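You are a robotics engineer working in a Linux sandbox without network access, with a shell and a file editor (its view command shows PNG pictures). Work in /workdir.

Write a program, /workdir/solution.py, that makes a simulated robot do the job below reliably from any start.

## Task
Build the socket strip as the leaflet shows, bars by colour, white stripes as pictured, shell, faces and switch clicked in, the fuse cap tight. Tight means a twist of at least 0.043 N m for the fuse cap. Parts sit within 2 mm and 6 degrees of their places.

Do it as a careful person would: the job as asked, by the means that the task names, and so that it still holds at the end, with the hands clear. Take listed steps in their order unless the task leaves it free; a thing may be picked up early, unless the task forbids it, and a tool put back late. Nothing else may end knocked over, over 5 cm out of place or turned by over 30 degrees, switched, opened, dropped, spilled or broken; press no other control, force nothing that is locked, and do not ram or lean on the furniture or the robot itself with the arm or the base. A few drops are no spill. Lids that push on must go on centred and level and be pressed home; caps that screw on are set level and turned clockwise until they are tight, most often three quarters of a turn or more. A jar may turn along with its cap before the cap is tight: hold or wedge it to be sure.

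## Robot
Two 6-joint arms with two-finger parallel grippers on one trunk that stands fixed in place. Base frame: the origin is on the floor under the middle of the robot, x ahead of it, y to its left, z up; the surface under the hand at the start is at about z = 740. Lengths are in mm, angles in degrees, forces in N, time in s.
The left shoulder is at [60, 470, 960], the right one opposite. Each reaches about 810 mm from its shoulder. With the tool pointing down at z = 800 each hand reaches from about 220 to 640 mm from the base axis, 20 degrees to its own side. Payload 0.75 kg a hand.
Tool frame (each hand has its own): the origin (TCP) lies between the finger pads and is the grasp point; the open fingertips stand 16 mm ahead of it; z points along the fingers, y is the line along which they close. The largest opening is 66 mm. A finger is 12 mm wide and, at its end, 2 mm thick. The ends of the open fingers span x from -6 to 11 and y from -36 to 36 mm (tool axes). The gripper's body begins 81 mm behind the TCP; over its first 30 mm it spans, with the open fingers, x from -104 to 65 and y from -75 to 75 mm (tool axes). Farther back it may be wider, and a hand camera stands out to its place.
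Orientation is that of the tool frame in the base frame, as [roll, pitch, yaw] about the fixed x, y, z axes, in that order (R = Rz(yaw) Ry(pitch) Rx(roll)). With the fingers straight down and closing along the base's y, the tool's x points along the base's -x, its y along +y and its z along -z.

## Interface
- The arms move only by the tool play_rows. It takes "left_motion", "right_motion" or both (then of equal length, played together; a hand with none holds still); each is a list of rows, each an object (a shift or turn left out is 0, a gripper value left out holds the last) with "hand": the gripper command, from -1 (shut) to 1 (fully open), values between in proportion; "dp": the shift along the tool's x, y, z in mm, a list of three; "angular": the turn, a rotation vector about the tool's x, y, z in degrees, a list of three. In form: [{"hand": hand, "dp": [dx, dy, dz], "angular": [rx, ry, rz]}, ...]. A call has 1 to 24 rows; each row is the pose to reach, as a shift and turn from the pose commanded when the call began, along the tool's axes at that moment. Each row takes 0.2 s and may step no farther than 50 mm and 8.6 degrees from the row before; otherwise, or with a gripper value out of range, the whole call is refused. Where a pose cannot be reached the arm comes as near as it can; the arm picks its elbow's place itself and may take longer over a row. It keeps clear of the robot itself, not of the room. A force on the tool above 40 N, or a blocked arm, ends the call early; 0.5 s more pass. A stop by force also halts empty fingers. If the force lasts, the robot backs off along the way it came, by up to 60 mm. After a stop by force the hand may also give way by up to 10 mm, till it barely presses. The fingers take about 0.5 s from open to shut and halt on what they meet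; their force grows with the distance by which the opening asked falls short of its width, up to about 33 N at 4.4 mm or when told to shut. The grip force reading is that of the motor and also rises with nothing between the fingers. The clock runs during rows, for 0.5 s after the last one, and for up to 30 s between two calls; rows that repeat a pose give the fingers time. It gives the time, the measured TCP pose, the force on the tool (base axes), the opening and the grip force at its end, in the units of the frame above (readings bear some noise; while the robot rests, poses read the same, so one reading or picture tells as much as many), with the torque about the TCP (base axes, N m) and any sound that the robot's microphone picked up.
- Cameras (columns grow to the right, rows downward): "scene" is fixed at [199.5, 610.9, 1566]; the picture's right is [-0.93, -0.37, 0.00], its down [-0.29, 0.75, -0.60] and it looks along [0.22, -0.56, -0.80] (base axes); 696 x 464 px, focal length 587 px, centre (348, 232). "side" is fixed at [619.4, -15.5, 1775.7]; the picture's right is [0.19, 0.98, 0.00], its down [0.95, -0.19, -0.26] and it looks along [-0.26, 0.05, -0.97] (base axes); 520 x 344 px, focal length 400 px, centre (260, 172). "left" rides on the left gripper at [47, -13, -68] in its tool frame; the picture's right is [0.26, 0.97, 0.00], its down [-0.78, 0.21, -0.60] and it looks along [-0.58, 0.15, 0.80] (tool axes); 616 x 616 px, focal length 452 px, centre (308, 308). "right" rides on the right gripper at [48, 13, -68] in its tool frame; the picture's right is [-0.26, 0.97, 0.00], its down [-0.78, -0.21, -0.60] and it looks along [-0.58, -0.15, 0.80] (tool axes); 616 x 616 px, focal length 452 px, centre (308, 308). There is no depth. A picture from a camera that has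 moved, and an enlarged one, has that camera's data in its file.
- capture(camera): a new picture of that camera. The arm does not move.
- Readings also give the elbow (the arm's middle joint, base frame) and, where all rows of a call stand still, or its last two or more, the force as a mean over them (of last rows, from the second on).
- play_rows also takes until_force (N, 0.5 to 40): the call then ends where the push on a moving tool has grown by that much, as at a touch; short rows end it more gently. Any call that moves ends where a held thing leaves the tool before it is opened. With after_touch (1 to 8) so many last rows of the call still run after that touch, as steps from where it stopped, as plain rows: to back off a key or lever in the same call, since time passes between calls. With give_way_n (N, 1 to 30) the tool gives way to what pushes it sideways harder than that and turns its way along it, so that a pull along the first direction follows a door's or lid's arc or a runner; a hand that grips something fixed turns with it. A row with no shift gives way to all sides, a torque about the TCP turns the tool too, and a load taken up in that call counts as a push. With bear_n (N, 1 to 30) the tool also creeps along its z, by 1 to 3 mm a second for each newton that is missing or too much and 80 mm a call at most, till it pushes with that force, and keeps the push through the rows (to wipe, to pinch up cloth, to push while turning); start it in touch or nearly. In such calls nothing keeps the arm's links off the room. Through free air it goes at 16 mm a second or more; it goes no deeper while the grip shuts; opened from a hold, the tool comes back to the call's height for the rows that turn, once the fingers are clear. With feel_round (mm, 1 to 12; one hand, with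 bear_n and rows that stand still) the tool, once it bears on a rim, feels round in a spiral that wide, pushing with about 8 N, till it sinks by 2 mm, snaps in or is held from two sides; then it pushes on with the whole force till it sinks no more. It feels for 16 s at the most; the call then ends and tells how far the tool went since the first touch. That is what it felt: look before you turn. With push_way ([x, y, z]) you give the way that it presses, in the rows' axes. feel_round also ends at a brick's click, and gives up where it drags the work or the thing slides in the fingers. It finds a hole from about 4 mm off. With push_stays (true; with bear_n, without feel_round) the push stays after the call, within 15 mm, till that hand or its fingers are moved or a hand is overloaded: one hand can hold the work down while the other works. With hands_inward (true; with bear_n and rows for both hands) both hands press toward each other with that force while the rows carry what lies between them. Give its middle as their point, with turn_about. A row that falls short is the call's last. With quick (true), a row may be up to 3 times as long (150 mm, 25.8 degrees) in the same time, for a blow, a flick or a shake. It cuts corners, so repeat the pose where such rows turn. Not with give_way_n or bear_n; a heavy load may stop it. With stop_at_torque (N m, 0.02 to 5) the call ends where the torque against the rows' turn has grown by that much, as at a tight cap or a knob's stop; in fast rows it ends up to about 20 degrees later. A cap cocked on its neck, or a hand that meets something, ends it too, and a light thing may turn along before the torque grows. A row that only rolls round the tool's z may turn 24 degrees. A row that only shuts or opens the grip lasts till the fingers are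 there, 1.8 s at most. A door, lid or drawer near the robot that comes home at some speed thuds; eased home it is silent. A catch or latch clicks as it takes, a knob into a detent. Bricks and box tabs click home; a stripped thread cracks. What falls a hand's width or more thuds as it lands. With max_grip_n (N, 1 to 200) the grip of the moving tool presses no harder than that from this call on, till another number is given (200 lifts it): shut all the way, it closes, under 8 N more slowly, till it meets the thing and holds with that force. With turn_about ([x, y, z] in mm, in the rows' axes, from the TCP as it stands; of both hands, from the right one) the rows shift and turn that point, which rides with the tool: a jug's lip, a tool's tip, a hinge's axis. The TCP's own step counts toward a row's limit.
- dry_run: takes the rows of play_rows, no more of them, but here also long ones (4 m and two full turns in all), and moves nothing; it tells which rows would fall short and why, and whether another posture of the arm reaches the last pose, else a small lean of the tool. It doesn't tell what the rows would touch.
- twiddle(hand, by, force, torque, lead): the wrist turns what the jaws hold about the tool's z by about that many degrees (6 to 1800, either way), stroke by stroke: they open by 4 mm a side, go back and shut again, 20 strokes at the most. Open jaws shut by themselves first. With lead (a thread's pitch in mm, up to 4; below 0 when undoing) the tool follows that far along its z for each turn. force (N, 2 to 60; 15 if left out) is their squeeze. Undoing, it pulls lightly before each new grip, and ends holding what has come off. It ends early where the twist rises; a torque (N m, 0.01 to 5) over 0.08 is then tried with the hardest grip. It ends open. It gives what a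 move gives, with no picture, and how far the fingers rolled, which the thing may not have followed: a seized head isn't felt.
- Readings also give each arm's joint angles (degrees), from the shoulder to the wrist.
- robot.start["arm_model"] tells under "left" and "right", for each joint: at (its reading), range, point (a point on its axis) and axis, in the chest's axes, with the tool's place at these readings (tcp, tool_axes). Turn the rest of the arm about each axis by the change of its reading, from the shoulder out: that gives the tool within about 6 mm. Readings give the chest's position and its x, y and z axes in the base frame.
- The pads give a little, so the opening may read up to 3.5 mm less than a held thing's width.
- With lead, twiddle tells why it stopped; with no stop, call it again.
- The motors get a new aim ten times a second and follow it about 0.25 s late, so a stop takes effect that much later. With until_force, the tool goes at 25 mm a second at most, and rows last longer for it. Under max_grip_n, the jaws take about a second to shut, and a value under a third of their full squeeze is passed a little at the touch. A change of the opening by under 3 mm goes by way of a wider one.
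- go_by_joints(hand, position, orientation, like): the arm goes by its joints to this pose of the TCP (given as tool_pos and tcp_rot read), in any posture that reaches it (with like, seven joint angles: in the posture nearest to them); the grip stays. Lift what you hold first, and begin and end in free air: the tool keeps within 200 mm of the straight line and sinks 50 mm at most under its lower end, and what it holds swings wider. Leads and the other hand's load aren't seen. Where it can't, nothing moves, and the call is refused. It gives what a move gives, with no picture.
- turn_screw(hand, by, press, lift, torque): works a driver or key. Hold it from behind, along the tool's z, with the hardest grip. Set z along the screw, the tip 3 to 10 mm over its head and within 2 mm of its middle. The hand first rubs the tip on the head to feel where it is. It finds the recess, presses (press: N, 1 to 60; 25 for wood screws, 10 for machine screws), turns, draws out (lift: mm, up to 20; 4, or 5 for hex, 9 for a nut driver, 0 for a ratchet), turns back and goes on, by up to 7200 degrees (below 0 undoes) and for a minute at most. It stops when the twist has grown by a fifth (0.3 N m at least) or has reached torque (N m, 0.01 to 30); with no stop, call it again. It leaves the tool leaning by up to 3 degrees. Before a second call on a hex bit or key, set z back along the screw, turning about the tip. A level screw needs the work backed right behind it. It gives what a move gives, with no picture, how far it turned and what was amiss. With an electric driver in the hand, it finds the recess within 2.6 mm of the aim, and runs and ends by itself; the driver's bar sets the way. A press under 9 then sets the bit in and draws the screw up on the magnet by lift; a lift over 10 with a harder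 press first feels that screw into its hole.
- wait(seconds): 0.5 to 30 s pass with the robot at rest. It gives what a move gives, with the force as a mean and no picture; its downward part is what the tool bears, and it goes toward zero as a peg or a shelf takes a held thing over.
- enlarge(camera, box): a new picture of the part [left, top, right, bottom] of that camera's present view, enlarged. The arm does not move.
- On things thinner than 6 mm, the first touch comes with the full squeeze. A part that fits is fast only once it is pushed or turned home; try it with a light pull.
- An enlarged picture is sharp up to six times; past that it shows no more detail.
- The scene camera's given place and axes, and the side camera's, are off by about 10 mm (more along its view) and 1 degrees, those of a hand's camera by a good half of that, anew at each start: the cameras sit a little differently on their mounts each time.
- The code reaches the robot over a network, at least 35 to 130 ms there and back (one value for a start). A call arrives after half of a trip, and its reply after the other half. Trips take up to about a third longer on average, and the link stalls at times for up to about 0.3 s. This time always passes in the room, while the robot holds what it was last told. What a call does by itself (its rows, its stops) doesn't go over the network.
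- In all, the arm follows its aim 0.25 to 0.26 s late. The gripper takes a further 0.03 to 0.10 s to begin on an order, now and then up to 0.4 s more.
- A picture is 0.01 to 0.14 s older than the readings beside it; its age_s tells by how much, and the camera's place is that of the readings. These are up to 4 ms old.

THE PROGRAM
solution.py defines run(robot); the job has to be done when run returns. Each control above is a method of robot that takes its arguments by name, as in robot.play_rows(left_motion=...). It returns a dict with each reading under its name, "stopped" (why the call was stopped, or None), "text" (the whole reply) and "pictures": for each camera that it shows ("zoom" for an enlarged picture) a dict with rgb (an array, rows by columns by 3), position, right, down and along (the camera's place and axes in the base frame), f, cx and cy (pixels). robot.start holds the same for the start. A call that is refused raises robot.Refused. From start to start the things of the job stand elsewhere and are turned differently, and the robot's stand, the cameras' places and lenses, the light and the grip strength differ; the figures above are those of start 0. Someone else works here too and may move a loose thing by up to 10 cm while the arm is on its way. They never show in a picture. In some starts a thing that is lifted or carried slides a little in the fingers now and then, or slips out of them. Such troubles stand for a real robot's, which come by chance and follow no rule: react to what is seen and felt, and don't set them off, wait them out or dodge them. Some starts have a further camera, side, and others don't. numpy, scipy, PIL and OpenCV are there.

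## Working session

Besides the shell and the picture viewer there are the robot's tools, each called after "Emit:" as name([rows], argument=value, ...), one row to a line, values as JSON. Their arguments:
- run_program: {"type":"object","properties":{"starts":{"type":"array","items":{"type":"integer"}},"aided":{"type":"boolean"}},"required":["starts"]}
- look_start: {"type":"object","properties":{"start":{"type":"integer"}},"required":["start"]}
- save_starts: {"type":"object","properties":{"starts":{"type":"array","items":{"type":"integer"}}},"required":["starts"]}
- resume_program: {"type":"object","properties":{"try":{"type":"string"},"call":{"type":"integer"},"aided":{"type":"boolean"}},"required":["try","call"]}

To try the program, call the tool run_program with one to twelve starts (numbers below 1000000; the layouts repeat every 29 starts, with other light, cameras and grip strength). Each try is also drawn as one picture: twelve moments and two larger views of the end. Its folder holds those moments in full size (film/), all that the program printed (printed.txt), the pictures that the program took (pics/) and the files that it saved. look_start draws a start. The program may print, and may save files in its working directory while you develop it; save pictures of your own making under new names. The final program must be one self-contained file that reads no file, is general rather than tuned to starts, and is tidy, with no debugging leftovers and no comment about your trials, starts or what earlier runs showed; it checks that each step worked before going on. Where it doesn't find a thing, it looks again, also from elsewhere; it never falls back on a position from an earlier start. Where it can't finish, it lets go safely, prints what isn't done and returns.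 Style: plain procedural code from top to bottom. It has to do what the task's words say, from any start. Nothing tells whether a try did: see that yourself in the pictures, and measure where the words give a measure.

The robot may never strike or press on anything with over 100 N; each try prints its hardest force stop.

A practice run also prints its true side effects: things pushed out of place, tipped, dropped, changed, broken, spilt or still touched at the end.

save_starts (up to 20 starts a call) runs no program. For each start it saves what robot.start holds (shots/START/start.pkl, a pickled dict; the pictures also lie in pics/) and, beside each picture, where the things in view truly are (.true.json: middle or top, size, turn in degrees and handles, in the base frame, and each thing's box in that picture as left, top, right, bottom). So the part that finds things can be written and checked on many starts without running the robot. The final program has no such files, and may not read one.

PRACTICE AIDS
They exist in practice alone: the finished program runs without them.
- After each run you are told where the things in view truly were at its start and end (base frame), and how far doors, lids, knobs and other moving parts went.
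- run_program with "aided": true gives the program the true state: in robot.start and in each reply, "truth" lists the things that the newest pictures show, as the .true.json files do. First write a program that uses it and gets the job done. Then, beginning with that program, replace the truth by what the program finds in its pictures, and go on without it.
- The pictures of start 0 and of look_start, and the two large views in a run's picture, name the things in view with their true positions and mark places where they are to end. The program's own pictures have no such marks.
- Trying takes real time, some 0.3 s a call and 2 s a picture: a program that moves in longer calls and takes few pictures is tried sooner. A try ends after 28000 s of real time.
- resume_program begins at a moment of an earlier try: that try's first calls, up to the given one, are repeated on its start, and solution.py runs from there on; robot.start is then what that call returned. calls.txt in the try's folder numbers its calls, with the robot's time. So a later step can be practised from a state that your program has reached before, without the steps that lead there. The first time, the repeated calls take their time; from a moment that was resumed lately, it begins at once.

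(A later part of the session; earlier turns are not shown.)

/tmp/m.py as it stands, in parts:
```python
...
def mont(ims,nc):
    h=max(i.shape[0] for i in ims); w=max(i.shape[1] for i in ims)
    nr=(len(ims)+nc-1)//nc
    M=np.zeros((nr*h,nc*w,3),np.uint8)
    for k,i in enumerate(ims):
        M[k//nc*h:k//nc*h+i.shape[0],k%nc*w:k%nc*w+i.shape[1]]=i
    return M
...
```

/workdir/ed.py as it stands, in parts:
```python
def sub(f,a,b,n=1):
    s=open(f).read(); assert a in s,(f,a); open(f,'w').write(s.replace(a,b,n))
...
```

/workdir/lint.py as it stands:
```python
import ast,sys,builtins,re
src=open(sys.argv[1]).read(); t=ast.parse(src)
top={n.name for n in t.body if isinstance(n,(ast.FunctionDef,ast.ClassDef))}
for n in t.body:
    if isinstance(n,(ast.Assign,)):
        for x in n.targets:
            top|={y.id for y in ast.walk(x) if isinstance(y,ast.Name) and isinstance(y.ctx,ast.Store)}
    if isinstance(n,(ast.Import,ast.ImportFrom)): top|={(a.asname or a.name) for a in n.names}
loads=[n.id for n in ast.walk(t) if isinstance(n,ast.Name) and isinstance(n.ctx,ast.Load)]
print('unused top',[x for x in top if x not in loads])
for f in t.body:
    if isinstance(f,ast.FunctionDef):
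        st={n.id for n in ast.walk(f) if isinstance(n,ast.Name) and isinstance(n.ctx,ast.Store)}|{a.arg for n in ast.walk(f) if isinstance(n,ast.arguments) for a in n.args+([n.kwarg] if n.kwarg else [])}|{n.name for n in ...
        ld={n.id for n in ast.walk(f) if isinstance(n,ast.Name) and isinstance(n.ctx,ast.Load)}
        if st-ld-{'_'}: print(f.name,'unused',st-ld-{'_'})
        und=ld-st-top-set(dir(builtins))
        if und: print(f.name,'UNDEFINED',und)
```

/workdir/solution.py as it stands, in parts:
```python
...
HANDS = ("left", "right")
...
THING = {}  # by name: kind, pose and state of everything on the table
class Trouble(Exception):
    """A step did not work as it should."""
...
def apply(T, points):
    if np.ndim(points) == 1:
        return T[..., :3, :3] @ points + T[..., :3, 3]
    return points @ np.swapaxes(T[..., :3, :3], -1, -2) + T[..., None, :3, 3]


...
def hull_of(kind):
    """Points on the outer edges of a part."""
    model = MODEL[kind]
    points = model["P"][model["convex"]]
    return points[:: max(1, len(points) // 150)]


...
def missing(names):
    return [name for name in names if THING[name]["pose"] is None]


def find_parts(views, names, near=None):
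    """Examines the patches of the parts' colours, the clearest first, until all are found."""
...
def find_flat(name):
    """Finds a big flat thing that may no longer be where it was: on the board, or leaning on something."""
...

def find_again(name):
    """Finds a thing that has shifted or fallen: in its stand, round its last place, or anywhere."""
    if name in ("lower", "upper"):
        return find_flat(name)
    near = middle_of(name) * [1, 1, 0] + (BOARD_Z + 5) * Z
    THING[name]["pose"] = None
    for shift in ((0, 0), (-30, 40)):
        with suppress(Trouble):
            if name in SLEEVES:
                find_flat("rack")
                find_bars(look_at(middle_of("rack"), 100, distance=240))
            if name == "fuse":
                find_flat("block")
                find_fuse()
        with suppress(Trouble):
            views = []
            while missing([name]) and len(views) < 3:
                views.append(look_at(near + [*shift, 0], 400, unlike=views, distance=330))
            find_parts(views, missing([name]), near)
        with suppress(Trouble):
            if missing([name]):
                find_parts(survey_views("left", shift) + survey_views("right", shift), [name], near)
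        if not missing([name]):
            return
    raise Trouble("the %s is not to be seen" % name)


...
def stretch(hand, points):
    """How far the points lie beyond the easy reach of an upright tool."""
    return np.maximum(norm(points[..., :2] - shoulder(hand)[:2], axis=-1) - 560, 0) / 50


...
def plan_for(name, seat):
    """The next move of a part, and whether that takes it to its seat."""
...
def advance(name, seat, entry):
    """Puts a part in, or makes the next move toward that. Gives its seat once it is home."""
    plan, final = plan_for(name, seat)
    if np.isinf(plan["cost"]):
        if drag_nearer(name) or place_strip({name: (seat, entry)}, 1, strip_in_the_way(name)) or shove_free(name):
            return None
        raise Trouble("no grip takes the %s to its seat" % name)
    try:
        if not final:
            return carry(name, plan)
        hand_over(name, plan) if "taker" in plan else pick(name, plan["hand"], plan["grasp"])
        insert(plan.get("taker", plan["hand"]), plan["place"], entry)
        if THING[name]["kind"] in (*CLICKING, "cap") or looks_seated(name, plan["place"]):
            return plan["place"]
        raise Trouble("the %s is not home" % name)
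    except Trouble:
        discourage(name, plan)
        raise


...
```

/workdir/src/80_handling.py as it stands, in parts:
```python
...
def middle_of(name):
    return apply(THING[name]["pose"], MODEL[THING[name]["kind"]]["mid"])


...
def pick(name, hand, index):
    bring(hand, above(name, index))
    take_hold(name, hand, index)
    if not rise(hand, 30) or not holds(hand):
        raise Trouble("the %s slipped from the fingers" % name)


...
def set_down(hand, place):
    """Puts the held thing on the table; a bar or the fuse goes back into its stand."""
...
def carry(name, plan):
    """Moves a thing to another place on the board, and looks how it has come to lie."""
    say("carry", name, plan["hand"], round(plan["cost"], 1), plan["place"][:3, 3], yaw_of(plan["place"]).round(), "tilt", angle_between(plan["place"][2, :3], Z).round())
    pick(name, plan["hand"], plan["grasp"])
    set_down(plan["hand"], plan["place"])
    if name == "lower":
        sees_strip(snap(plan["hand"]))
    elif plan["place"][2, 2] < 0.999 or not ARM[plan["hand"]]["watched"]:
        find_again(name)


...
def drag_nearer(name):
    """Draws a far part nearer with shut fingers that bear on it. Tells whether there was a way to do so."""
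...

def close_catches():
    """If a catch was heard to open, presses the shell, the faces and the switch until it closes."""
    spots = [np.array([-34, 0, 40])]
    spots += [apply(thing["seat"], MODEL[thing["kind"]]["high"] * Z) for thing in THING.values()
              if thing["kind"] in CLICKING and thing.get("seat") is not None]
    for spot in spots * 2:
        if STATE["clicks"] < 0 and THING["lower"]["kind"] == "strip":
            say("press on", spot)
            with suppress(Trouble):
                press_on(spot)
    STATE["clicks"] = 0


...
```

View /workdir/v/a.png

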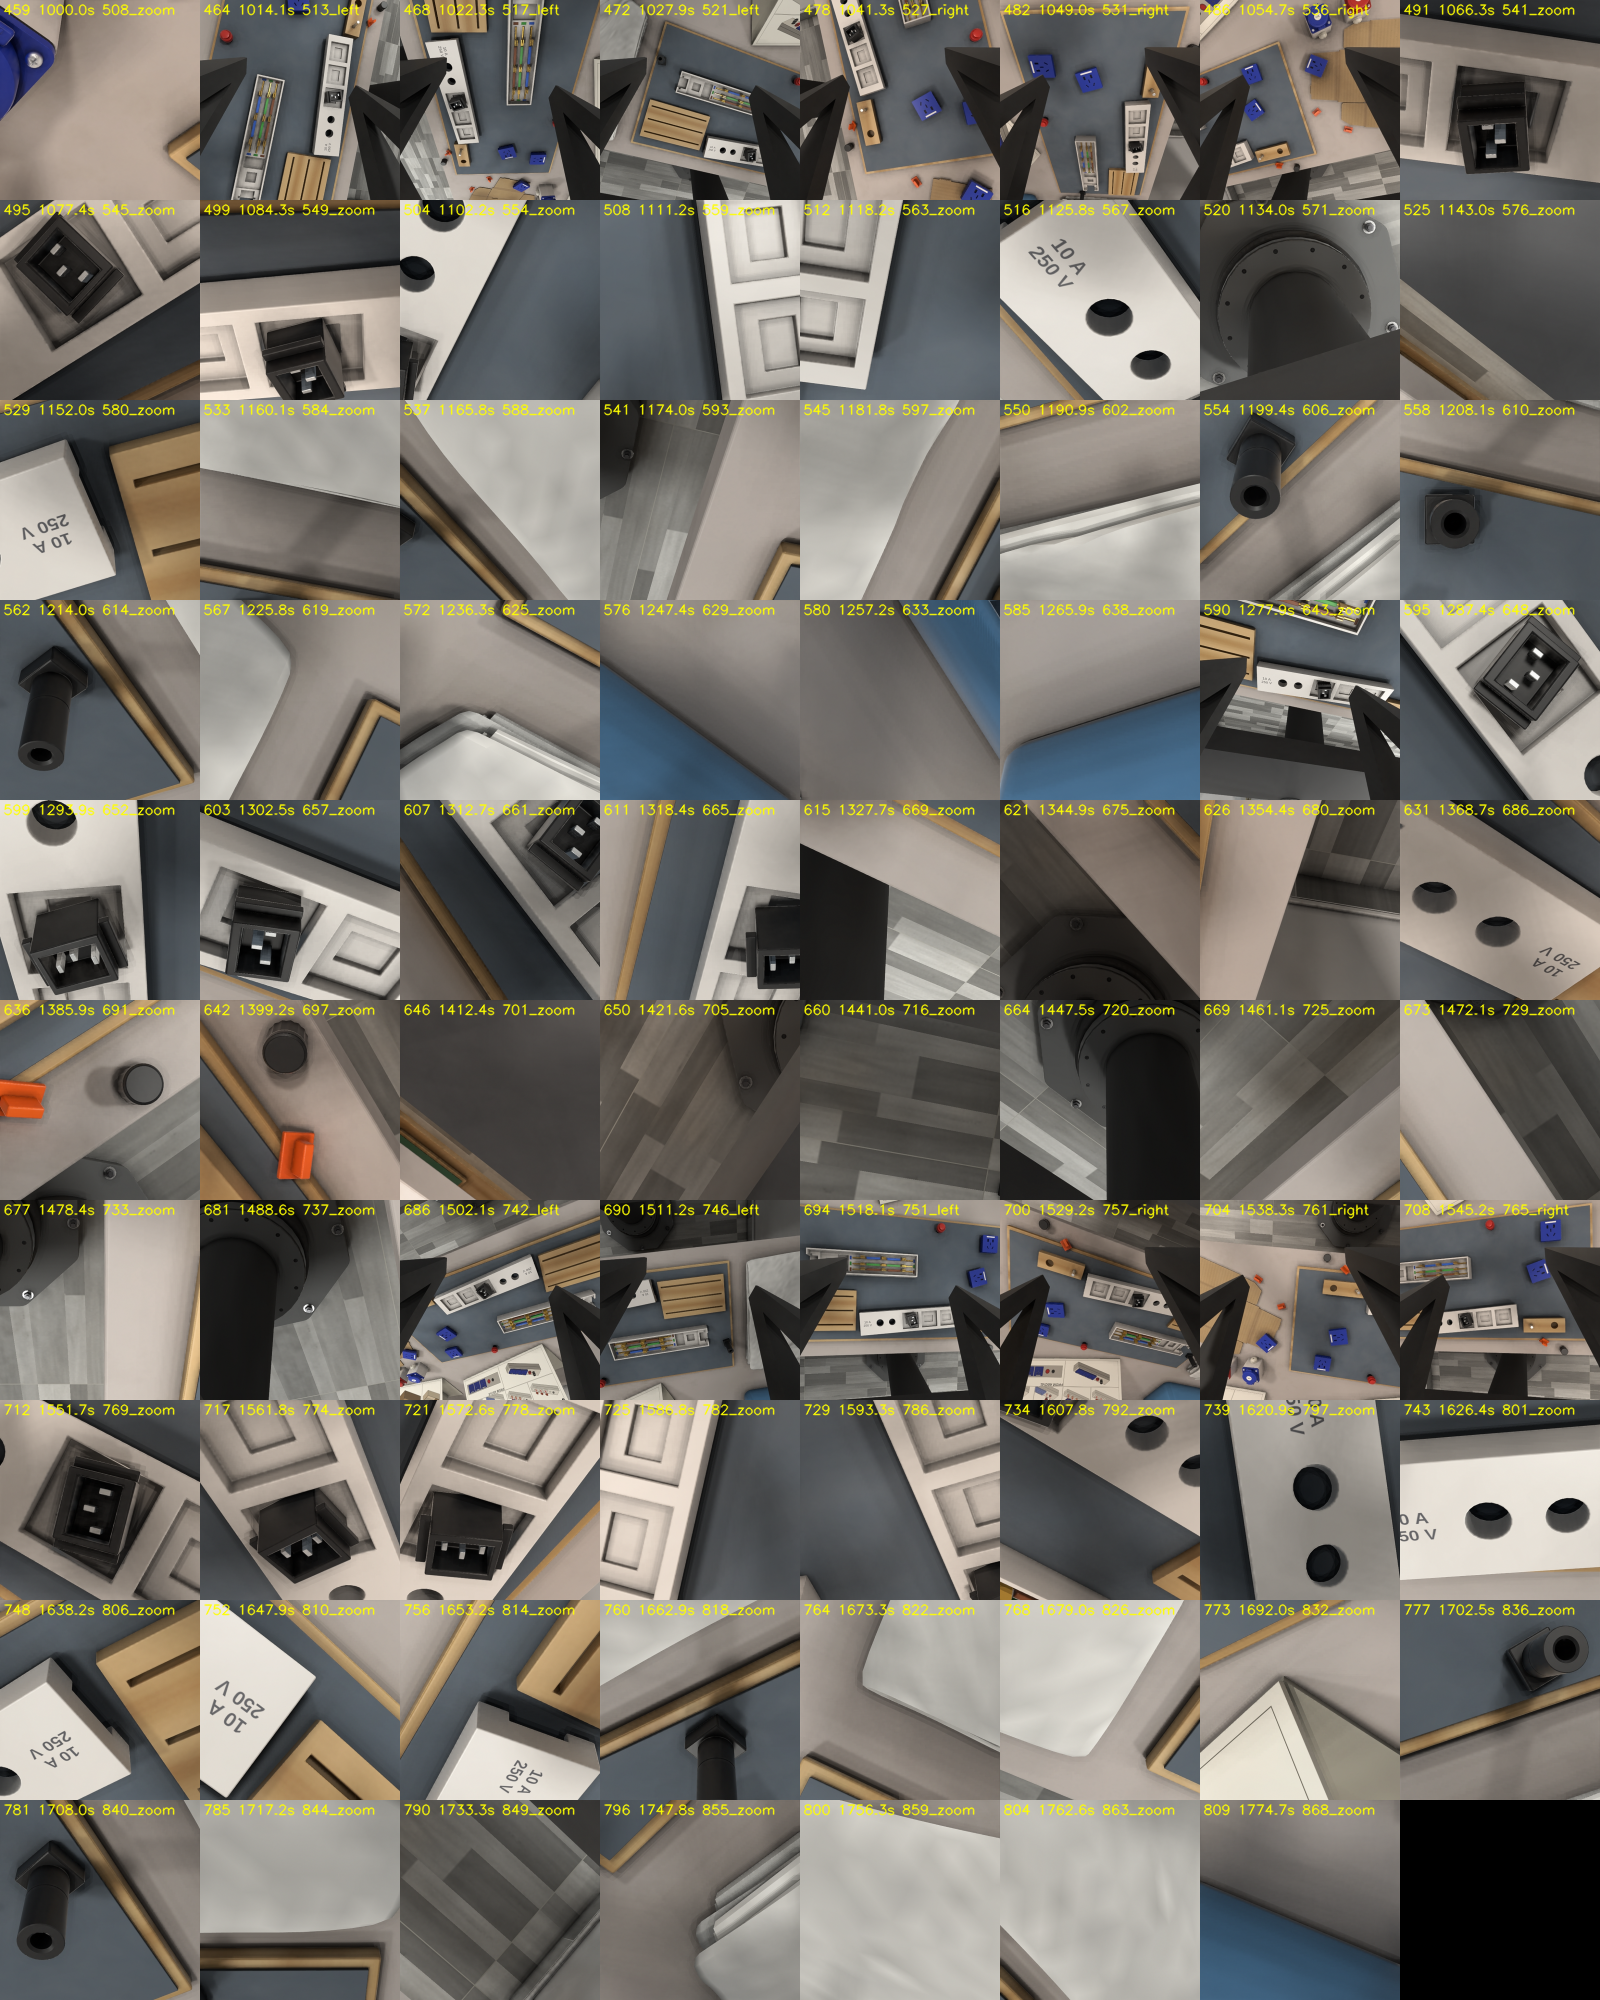

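View /workdir/runs/060_start210/film.png

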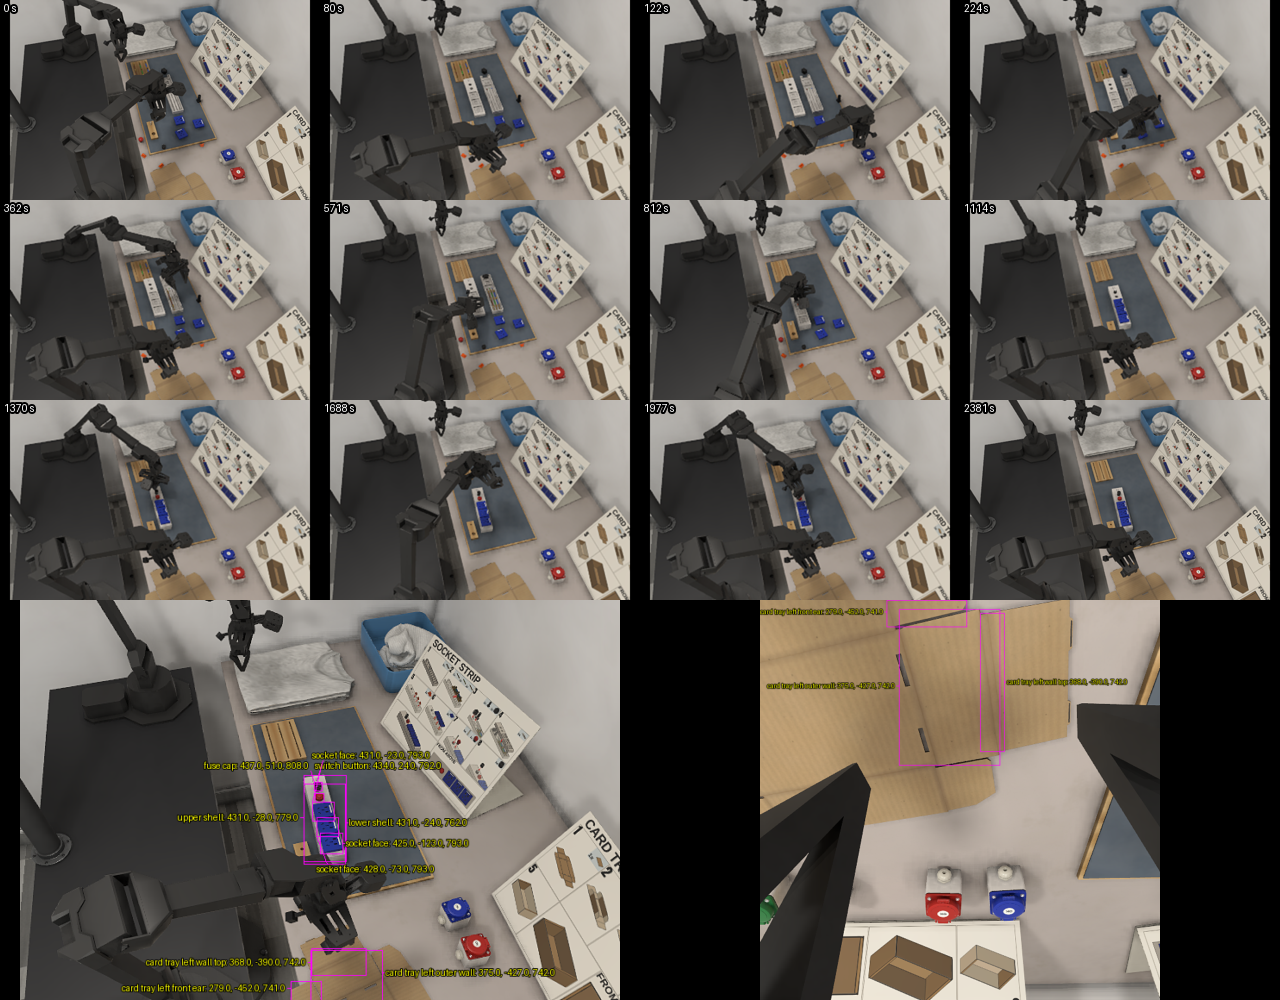

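```bash
cd /workdir; export OPENBLAS_NUM_THREADS=1; python - <<'E'
import sys,glob,cv2
from m import mont
def pics(run,t0,t1):
    calls=[l.split() for l in open(f'runs/{run}/calls.txt')]; pc=[c for c in calls if c[3] in('capture','enlarge')]
    fs=sorted((f for f in glob.glob(f'runs/{run}/pics/*.png') if not f.split('/')[-1].startswith('000_')),key=lambda f:int(f.split('/')[-1].split('_')[0]))
    o=[]
    for c,f in zip(pc[-len(fs):],fs):
        if t0<=float(c[1])<=t1:
            im=cv2.resize(cv2.imread(f),(266,266),interpolation=cv2.INTER_AREA); cv2.putText(im,f"{c[1]}s {f.split('/')[-1][:-4]}",(3,14),0,.45,(0,255,255),1,cv2.LINE_AA); o.append(im)
    return o
a=pics('060_start210',500,680); print(len(a)); cv2.imwrite('v/a.png',mont(a[:30],6))
E
sed -n '/^def merit/,/^def find_parts/p' src/60_finding.py | head -150; sed -n '398,460p' src/80_handling.py; grep -n "HOME_HEIGHT =" -A3 src/*.py
```

```text
16
def merit(views, kind, colour, T, level):
    """How well a fitted pose explains the views. Parts rest on something, mostly upright."""
    model, values = MODEL[kind], []
    for view in views:
        U, score, _ = fit([view], model, T, belief(0.7, 0.5), WIDE[3:])
        length = edges_in_view(view, model, U)[3].sum() * model["spacing"]
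        values.append((score - 0.2) * length / (6 * norm(model["high"] - model["low"]))
                      + colour_match(view, kind, colour, U) + 0.12 * spot_match(view, kind, U))
    lowest = apply(T, hull_of(kind))[:, 2].min()
    return (np.mean(values) + 0.01 * T[2, 2] + 0.02 * (lying_flat(kind, T)[1] < 1)
            - 0.03 * abs(lowest - np.clip(lowest, level - 18, level - 3)))


def variants(kind, T):
    """Poses that are easily taken for this one."""
    mid = MODEL[kind]["mid"]
    turns = {"holder": about(2, np.arange(15, 90, 15)), "inlet": about(0, [90, 180, 270]),
             "face": [*about(2, [90, 180, 270]), about(0, 180)], "cap": about(0, [180])}.get(kind, [])
    return [T @ pose(mid - R @ mid, R) for R in turns]


def recognise(views, kind, colour, point):
    """The merit and the pose of this kind of part, taken for what lies at the point."""
    fits = [fit_resting(views, kind, T, WIDE[:4]) for T in search(views, kind, colour, point)]
    poses = [T for T, _ in sorted(fits, key=lambda pair: -pair[1])[:8]]
    for _ in range(2):
        poses = [fit_resting(views, kind, T, WIDE[2:5])[0] for T in poses]
        value, T = max(((merit(views, kind, colour, T, point[2]), T) for T in poses), key=lambda pair: pair[0])
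        poses = [T, lying_flat(kind, T)[0], *variants(kind, T)]
    return value, T


def supports():
    return {name: thing for name, thing in THING.items()
            if name in ("rack", "block", "upper", "lower") and thing["pose"] is not None}


def vacant(colour, near):
    """The map's cells where no known thing could be taken for a part of this colour.

    Only round the place where a part was lost may it lie on top of something.
    """
    free = np.ones(MAP_XY.shape[:2], bool)
    for name, thing in THING.items():
        alike = colour in ("black", "white", PAINT.get(thing["kind"])) or thing["kind"] == "bar"
        if alike and thing["pose"] is not None:
            corners = apply(thing["pose"], hull_of(thing["kind"]))[:, :2]
            cells = np.round((corners - MAP_XY[0, 0]) / MAP_CELL).astype(np.int32)[:, ::-1]
            under = cv2.fillConvexPoly(np.zeros(free.shape, np.uint8), cv2.convexHull(cells.copy()), 1) > 0
            if near is not None and name in supports():
                under &= norm(MAP_XY - near[:2], axis=2) > 100
            free &= ~under
    return free


def blobs(views, colour, near):
    """Places where a patch of this colour and of a part's size lies, with its clearness."""
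    level = np.full(MAP_XY.shape[:2], BOARD_Z + 5)
    for thing in supports().values():
        level[on_map(thing["pose"], thing["kind"])] = BOARD_Z + 5 + MODEL[thing["kind"]]["high"][2]
    layer, seen = fused(views, [colours(view)[colour] for view in views], level)
    layer = np.float32(layer * ndimage.binary_erosion(vacant(colour, near), iterations=2, border_value=1))
    size = {"blue": 18, "black": 8}.get(colour, 7) / MAP_CELL
    middle = cv2.GaussianBlur(layer, (0, 0), size / 2)
    around = [ndimage.shift(middle, 3 * size * about(2, a)[:2, 0], order=0) for a in range(0, 360, 15)]
    score = (middle - np.minimum(around[:12], around[12:]).max(0)) * seen
    beyond = abs((MAP_XY - STATE["board"][:2, 3]) @ STATE["board"][:2, :2]) - MODEL["board"]["high"][:2]
    score *= ramp(beyond.max(2), 250, 50)
    found = []
    while score.max() > 0.08 and len(found) < 16:
        cell = np.unravel_index(score.argmax(), score.shape)
        found.append((score[cell], np.r_[MAP_XY[cell], level[cell]]))
        score[norm(MAP_XY - MAP_XY[cell], axis=2) < 2.2 * size * MAP_CELL] = 0
    return found


def examine(point, names):
    """Looks closely at the point, and gives the pose to that one of these parts that lies there."""
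    kinds = sorted({THING[name]["kind"] for name in names})
    colour = paint_of(names[0])
    least, views = LEAST_MERIT.get(kinds[0], 0.09), []
    for count in (3, 2):
        for _ in range(count):
            views.append(look_at(point, max(map(radius_of, names)) + 18, unlike=views[-3:]))
        value, T, kind = max(((*recognise(views, kind, colour, point), kind) for kind in kinds),
                             key=lambda found: found[0])
        middle = apply(T, MODEL[kind]["mid"])
        point = np.r_[middle[:2], point[2]]
        say("examine", kind, round(value, 2), middle, "tilt", angle_between(T[:3, 2], Z).round(), yaw_of(T).round())
        if not least / 2 < value < max(least + 0.06, 1.5 * least):
            break
    taken = [name for name, thing in THING.items() if thing["kind"] == kind != "bar" and thing["pose"] is not None
             and norm(middle_of(name) - middle) < radius_of(name) / 2]
    if value < least or taken:
        return
    if kind == "inlet":
        views.append(look_at(point, 35, toward=unit(0.9 * Z - T[:3, 0])))
        T = recognise(views, kind, colour, point)[1]
    if kind == "fuse" and (2 * Z - X) @ T[:3, 2] < 0:
        T = T @ pose(32 * Z, about(0, 180))
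    name = next(name for name in names if THING[name]["kind"] == kind)
    lowest = apply(T, hull_of(kind))[:, 2].min()
    for level in (TABLE_Z, BOARD_Z):
        if abs(lowest - level) < 1.8:
            T = moved(T, (level - lowest) * Z)
    THING[name]["pose"] = T
    note(name, views[-1], T, value, np.eye(6))


def missing(names):
    return [name for name in names if THING[name]["pose"] is None]


def find_parts(views, names, near=None):
def seat_views(name, seat, count):
    """Close views of a seat from several sides, each tied to the strip as it shows in it."""
    strip, views, poor = THING["lower"], [], []
    for _ in range(count + 3):
        point = apply(strip["pose"] @ seat, MODEL[THING[name]["kind"]]["mid"])
        across = strip["pose"][:3, 1] * (-1) ** len(views)
        with suppress(Trouble):
            view = look_at(point, radius_of(name) + 45, Z + 0.5 * across, unlike=views + poor, distance=210)
            poor.append(view)
            if sees_strip(view):
                view["over strip"] = inv(strip["pose"]) @ view["camera"]
                views.append(poor.pop())
        if len(views) == count:
            break
    if not views:
        raise Trouble("the seat of the %s is not to be seen" % name)
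    return [dict(view, camera=strip["pose"] @ view["over strip"]) for view in views]


def light_on_holder(view):
    """The lightest patch on the black holder's top as a share of the shell's white. It tells of the fuse."""
    light, ring = pyramid(view, 0).min(2), about(2, np.arange(0, 360, 15))[:, :, 0]
    patches = []
    for height, radii in ((48, np.arange(1, 7)), (40, [15])):
        points = np.concatenate([radius * ring for radius in radii]) + [FUSE_X, 0, height]
        u, v = project(view, apply(THING["lower"]["pose"], points)).astype(int).clip(0, len(light) - 1).T
        patches.append(light[v, u])
    return np.exp(np.percentile(patches[0], 96) - np.percentile(patches[1], 75))


def find_at_seat(name, seat):
    """Looks for the part in or over its seat. Gives the height of its highest corner over its place."""
    thing, views = THING[name], seat_views(name, seat, 2)
    kind, place = thing["kind"], THING["lower"]["pose"] @ seat
    thing["pose"], hull, found = place, hull_of(kind), []
    tips = np.degrees(3 / np.ptp(hull, axis=0)[1::-1].clip(15))
    steps = [(0, 0, z, 0, 0, 0) for z in (0, 3, 6, 9)]
    steps += [np.r_[0, 0, 1.5, tips * way, 0] for way in ((1, 0), (-1, 0), (0, 1), (0, -1))]
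    for step in steps:
        guess = place @ nudged(np.eye(4), np.array(step), np.zeros(3))
        T, score, _ = fit(views, MODEL[kind], guess, belief(1.5, 3), NARROW, screens_for(name))
        match = np.mean([colour_match(view, kind, paint_of(name), T) for view in views])
        found.append((score + match - 0.02 * bool(found), T))
    value, T = max(found, key=lambda pair: pair[0])
    gap = (apply(T, hull) - apply(place, hull))[:, 2].max()
    for view in views:
        note(name, view, T, value, np.eye(6))
    say("   gap", np.round([100 * v for v, _ in found]), gap.round(1))
    if kind == "fuse":
        say("   light", [round(light_on_holder(view), 2) for view in views])
        value = max(map(light_on_holder, views))
    if value < LEAST_AT_SEAT.get(kind, 0.28):
        return np.inf
    thing["pose"] = T
    return gap


def looks_seated(name, seat):
    """A doubtful first look is followed by two more."""
    gap = find_at_seat(name, seat)
    return gap < 1.1 or np.median([gap, find_at_seat(name, seat), find_at_seat(name, seat)]) < 1.7


src/80_handling.py:7:HOME_HEIGHT = {"bar": 2.4, "inlet": 3.7, "holder": 3.2, "upper": 5.5, "shutter": 1.1, "face": 3.5,
src/80_handling.py-8-               "fuse": 6, "switch": 5.5, "cap": 5.5}
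src/80_handling.py-9-TIGHT = 0.043  # N m
src/80_handling.py-10-
```

View /workdir/v/a.png

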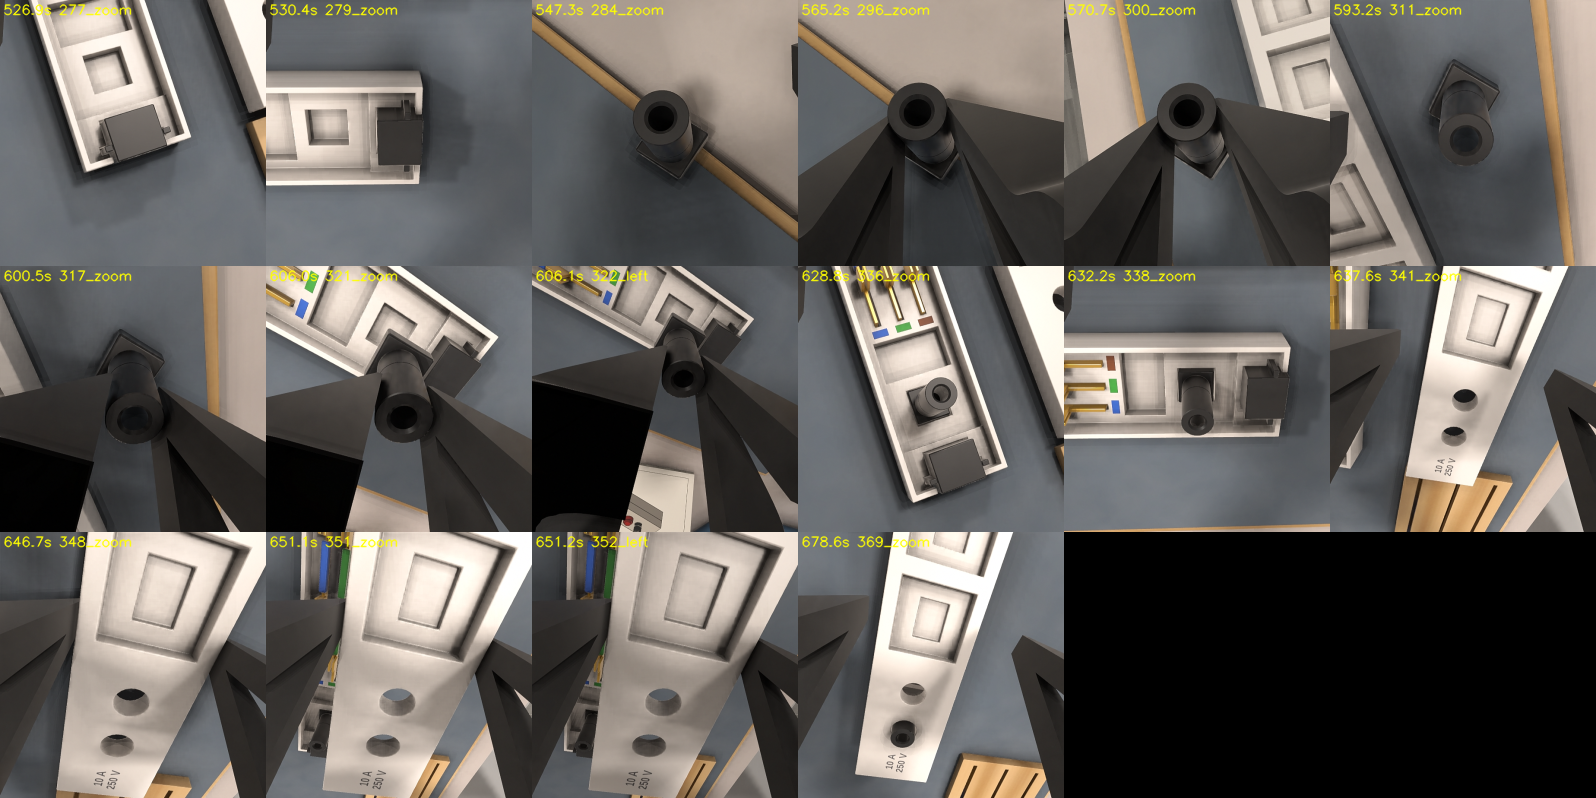

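```bash
cd /workdir; export OPENBLAS_NUM_THREADS=1; python - <<'E'
from ed import *
sub(F,'''def find_again(name):''','''def upper_has_moved():
    """Looks whether the loose upper shell has left its place, since things may come to lie on it."""
    if "upper" not in THING or THING["upper"]["pose"] is None:
        return False
    known = THING["upper"]["pose"]
    with suppress(Trouble):
        find_flat("upper")
    if norm(apply(THING["upper"]["pose"], hull_of("upper")) - apply(known, hull_of("upper")), axis=1).max() > 12:
        return True
    THING["upper"]["pose"] = known
    return False


def find_again(name):''')
sub(F,'''            find_parts(views, missing([name]), near)
        with suppress(Trouble):
            if missing([name]):
''','''            find_parts(views, missing([name]), near)
        with suppress(Trouble):
            if missing([name]):
                upper_has_moved()
''')
sub(H,'''    pick(name, plan["hand"], plan["grasp"])
    set_down(''','''    if upper_has_moved():
        raise Trouble("the upper is not where it was")
    pick(name, plan["hand"], plan["grasp"])
    set_down(''')
sub(H,'''def close_catches():''','''def better_dragged(name):
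    """Flat parts at the edge of the reach slide more surely than they are gripped. This is tried twice."""
    thing = THING[name]
    if thing["kind"] not in ("face", "shutter") or min(stretch(hand, middle_of(name)) for hand in HANDS) < 3:
        return False
    thing["drags"] = thing.get("drags", 0) + 1
    return thing["drags"] <= 2


def close_catches():''')
sub(J,'''    plan, final = plan_for(name, seat)
    if np.isinf''','''    if better_dragged(name) and drag_nearer(name):
        return None
    plan, final = plan_for(name, seat)
    if np.isinf''')
E
./build.sh; python strip.py; python lint.py solution.py; sed -n '12,40p' src/80_handling.py; sed -n '/^def free_hands/,/^def /p' src/80_handling.py; python - <<'E'
import cv2,glob
from m import mont
r='runs/060_start210/pics/'
fs=sorted(glob.glob(r+'*.png'),key=lambda f:int(f.split('/')[-1].split('_')[0]))
k=fs.index(r+'369_zoom.png'); print(fs[k:k+8])
cv2.imwrite('v/a.png',mont([cv2.resize(cv2.imread(f),(520,520)) for f in fs[k:k+6]],3))
E
grep -n '"upper"\|"lower"' -A7 src/20_models.py | head -50
```

```text
2648 lines
unused top ['run']
def middle_of(name):
    return apply(THING[name]["pose"], MODEL[THING[name]["kind"]]["mid"])


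def radius_of(name):
    model = MODEL[THING[name]["kind"]]
    return norm(model["high"] - model["low"]) / 2


def screens_for(name):
    """The things that may hide a part of this one."""
    held = [arm["held"] for arm in ARM.values()]
    return [(thing["kind"], thing["pose"]) for other, thing in THING.items()
            if other != name and thing["pose"] is not None
            and (other in held or norm(middle_of(other) - middle_of(name)) < radius_of(other) + radius_of(name) + 30)]


def set_pose(name, T):
    """Sets a thing's pose. What is seated in the lower shell goes with it."""
    THING[name]["pose"] = T
    for hand in HANDS:
        if ARM[hand]["held"] == name:
            ARM[hand]["grip"] = inv(tool(hand)) @ T
    for thing in THING.values():
        if thing.get("seat") is not None:
            thing["pose"] = THING["lower"]["pose"] @ thing["seat"]


def refit(name, views, prior, least, guesses=()):
def free_hands():
    """Puts back what a hand still holds, and lifts the hands clear."""
    rest()
    for hand in HANDS:
        arm = ARM[hand]
        for _ in range(3):
            if holds(hand):
                with suppress(Trouble):
                    set_down(hand, spare_place(hand))
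                arm["watched"] = False
        if tool(hand)[2, 3] < BOARD_Z + 90:
            arm["release"] = arm["width"] + 4
            let_go(hand)
        arm["held"] = None


def fasten_in_place(name, seat):
['runs/060_start210/pics/369_zoom.png', 'runs/060_start210/pics/377_zoom.png', 'runs/060_start210/pics/380_zoom.png', 'runs/060_start210/pics/387_left.png', 'runs/060_start210/pics/391_zoom.png', 'runs/060_start210/pics/398_zoom.png', 'runs/060_start210/pics/402_zoom.png', 'runs/060_start210/pics/411_zoom.png']
112:    "lower": make_model(
113-        [slab(0, 0, 260, 56, 0.2, 22), slab(0, 0, 254, 50, 10, 22, False),
114-         box(-127, -104, -25, 25, 10, 14), box(-127, -107.4, -13.6, 13.6, 3, 14, False),
115-         box(-130, -127, -13.6, 13.6, 3, 22, False), slab(-122.5, 0, 4.2, 35.2, 3, 14, False),
116-         slab(FUSE_X, 0, 21.2, 21.2, 3, 10, False), slab(SWITCH_X, 0, 24, 40, 3, 10, False)]
117-        + [slab(45, y, 151.2, 3.6, 3, 10, False) for y in GROOVES_Y.values()],
118-        [(x, y, 4.3, 9, 10, 0) for x in (-35, 123.7) for y in GROOVES_Y.values()], 2, 0.5, 0.5),
119:    "upper": lidded(5.6, 23),
120-    "strip": lidded(0.6, 40),
121-    "rack": make_model([slab(0, 0, 165.2, 100, 0.4, 8.7)], spacing=3, cell=1),
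122-    "block": make_model([box(-20.3, 74.5, -17.9, 17.9, 0.4, 13), rod(0, 0, 7.8, 2, 13, False),
123-                         rod(55.5, 0, 16.3, 2, 13, False)], spacing=2, cell=0.5),
124-    "bar": make_model([slab(0, 0, 150, 2.3, 0, 10)]
125-                      + [slab(x, 0, 9.8, 4.8, 7.3, 22) for x in (-50, 0, 50)]
126-                      + [slab(x, 0, 33.8, 4.8, 7.3, 13.5) for x in (-25, 25)], rounding=0.15),
```

View /workdir/v/a.png

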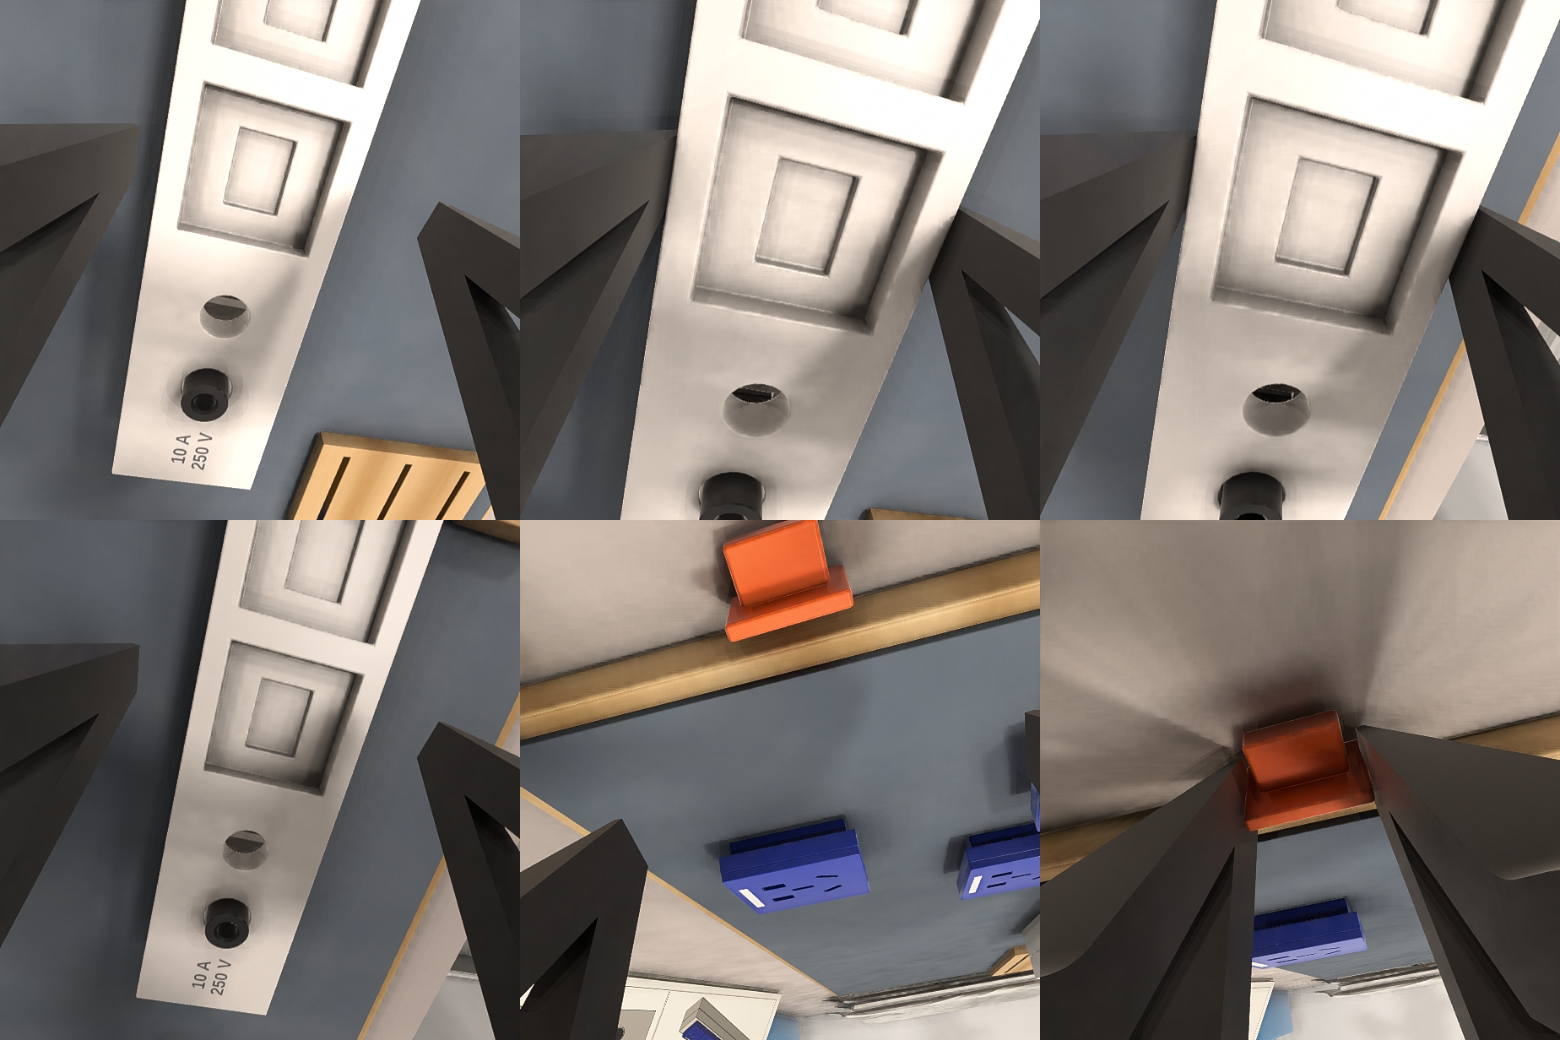

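```bash
cd /workdir; cp solution.py final3.py; python -c "import solution" && diff final2.py final3.py
```

```text
1474a1475,1487
> def upper_has_moved():
>     """Looks whether the loose upper shell has left its place, since things may come to lie on it."""
>     if "upper" not in THING or THING["upper"]["pose"] is None:
>         return False
>     known = THING["upper"]["pose"]
>     with suppress(Trouble):
>         find_flat("upper")
>     if norm(apply(THING["upper"]["pose"], hull_of("upper")) - apply(known, hull_of("upper")), axis=1).max() > 12:
>         return True
>     THING["upper"]["pose"] = known
>     return False
> 
> 
1495a1509
>                 upper_has_moved()
2274a2289,2290
>     if upper_has_moved():
>         raise Trouble("the upper is not where it was")
2452a2469,2477
> def better_dragged(name):
>     """Flat parts at the edge of the reach slide more surely than they are gripped. This is tried twice."""
>     thing = THING[name]
>     if thing["kind"] not in ("face", "shutter") or min(stretch(hand, middle_of(name)) for hand in HANDS) < 3:
>         return False
>     thing["drags"] = thing.get("drags", 0) + 1
>     return thing["drags"] <= 2
> 
> 
2555a2581,2582
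>     if better_dragged(name) and drag_nearer(name):
>         return None
```

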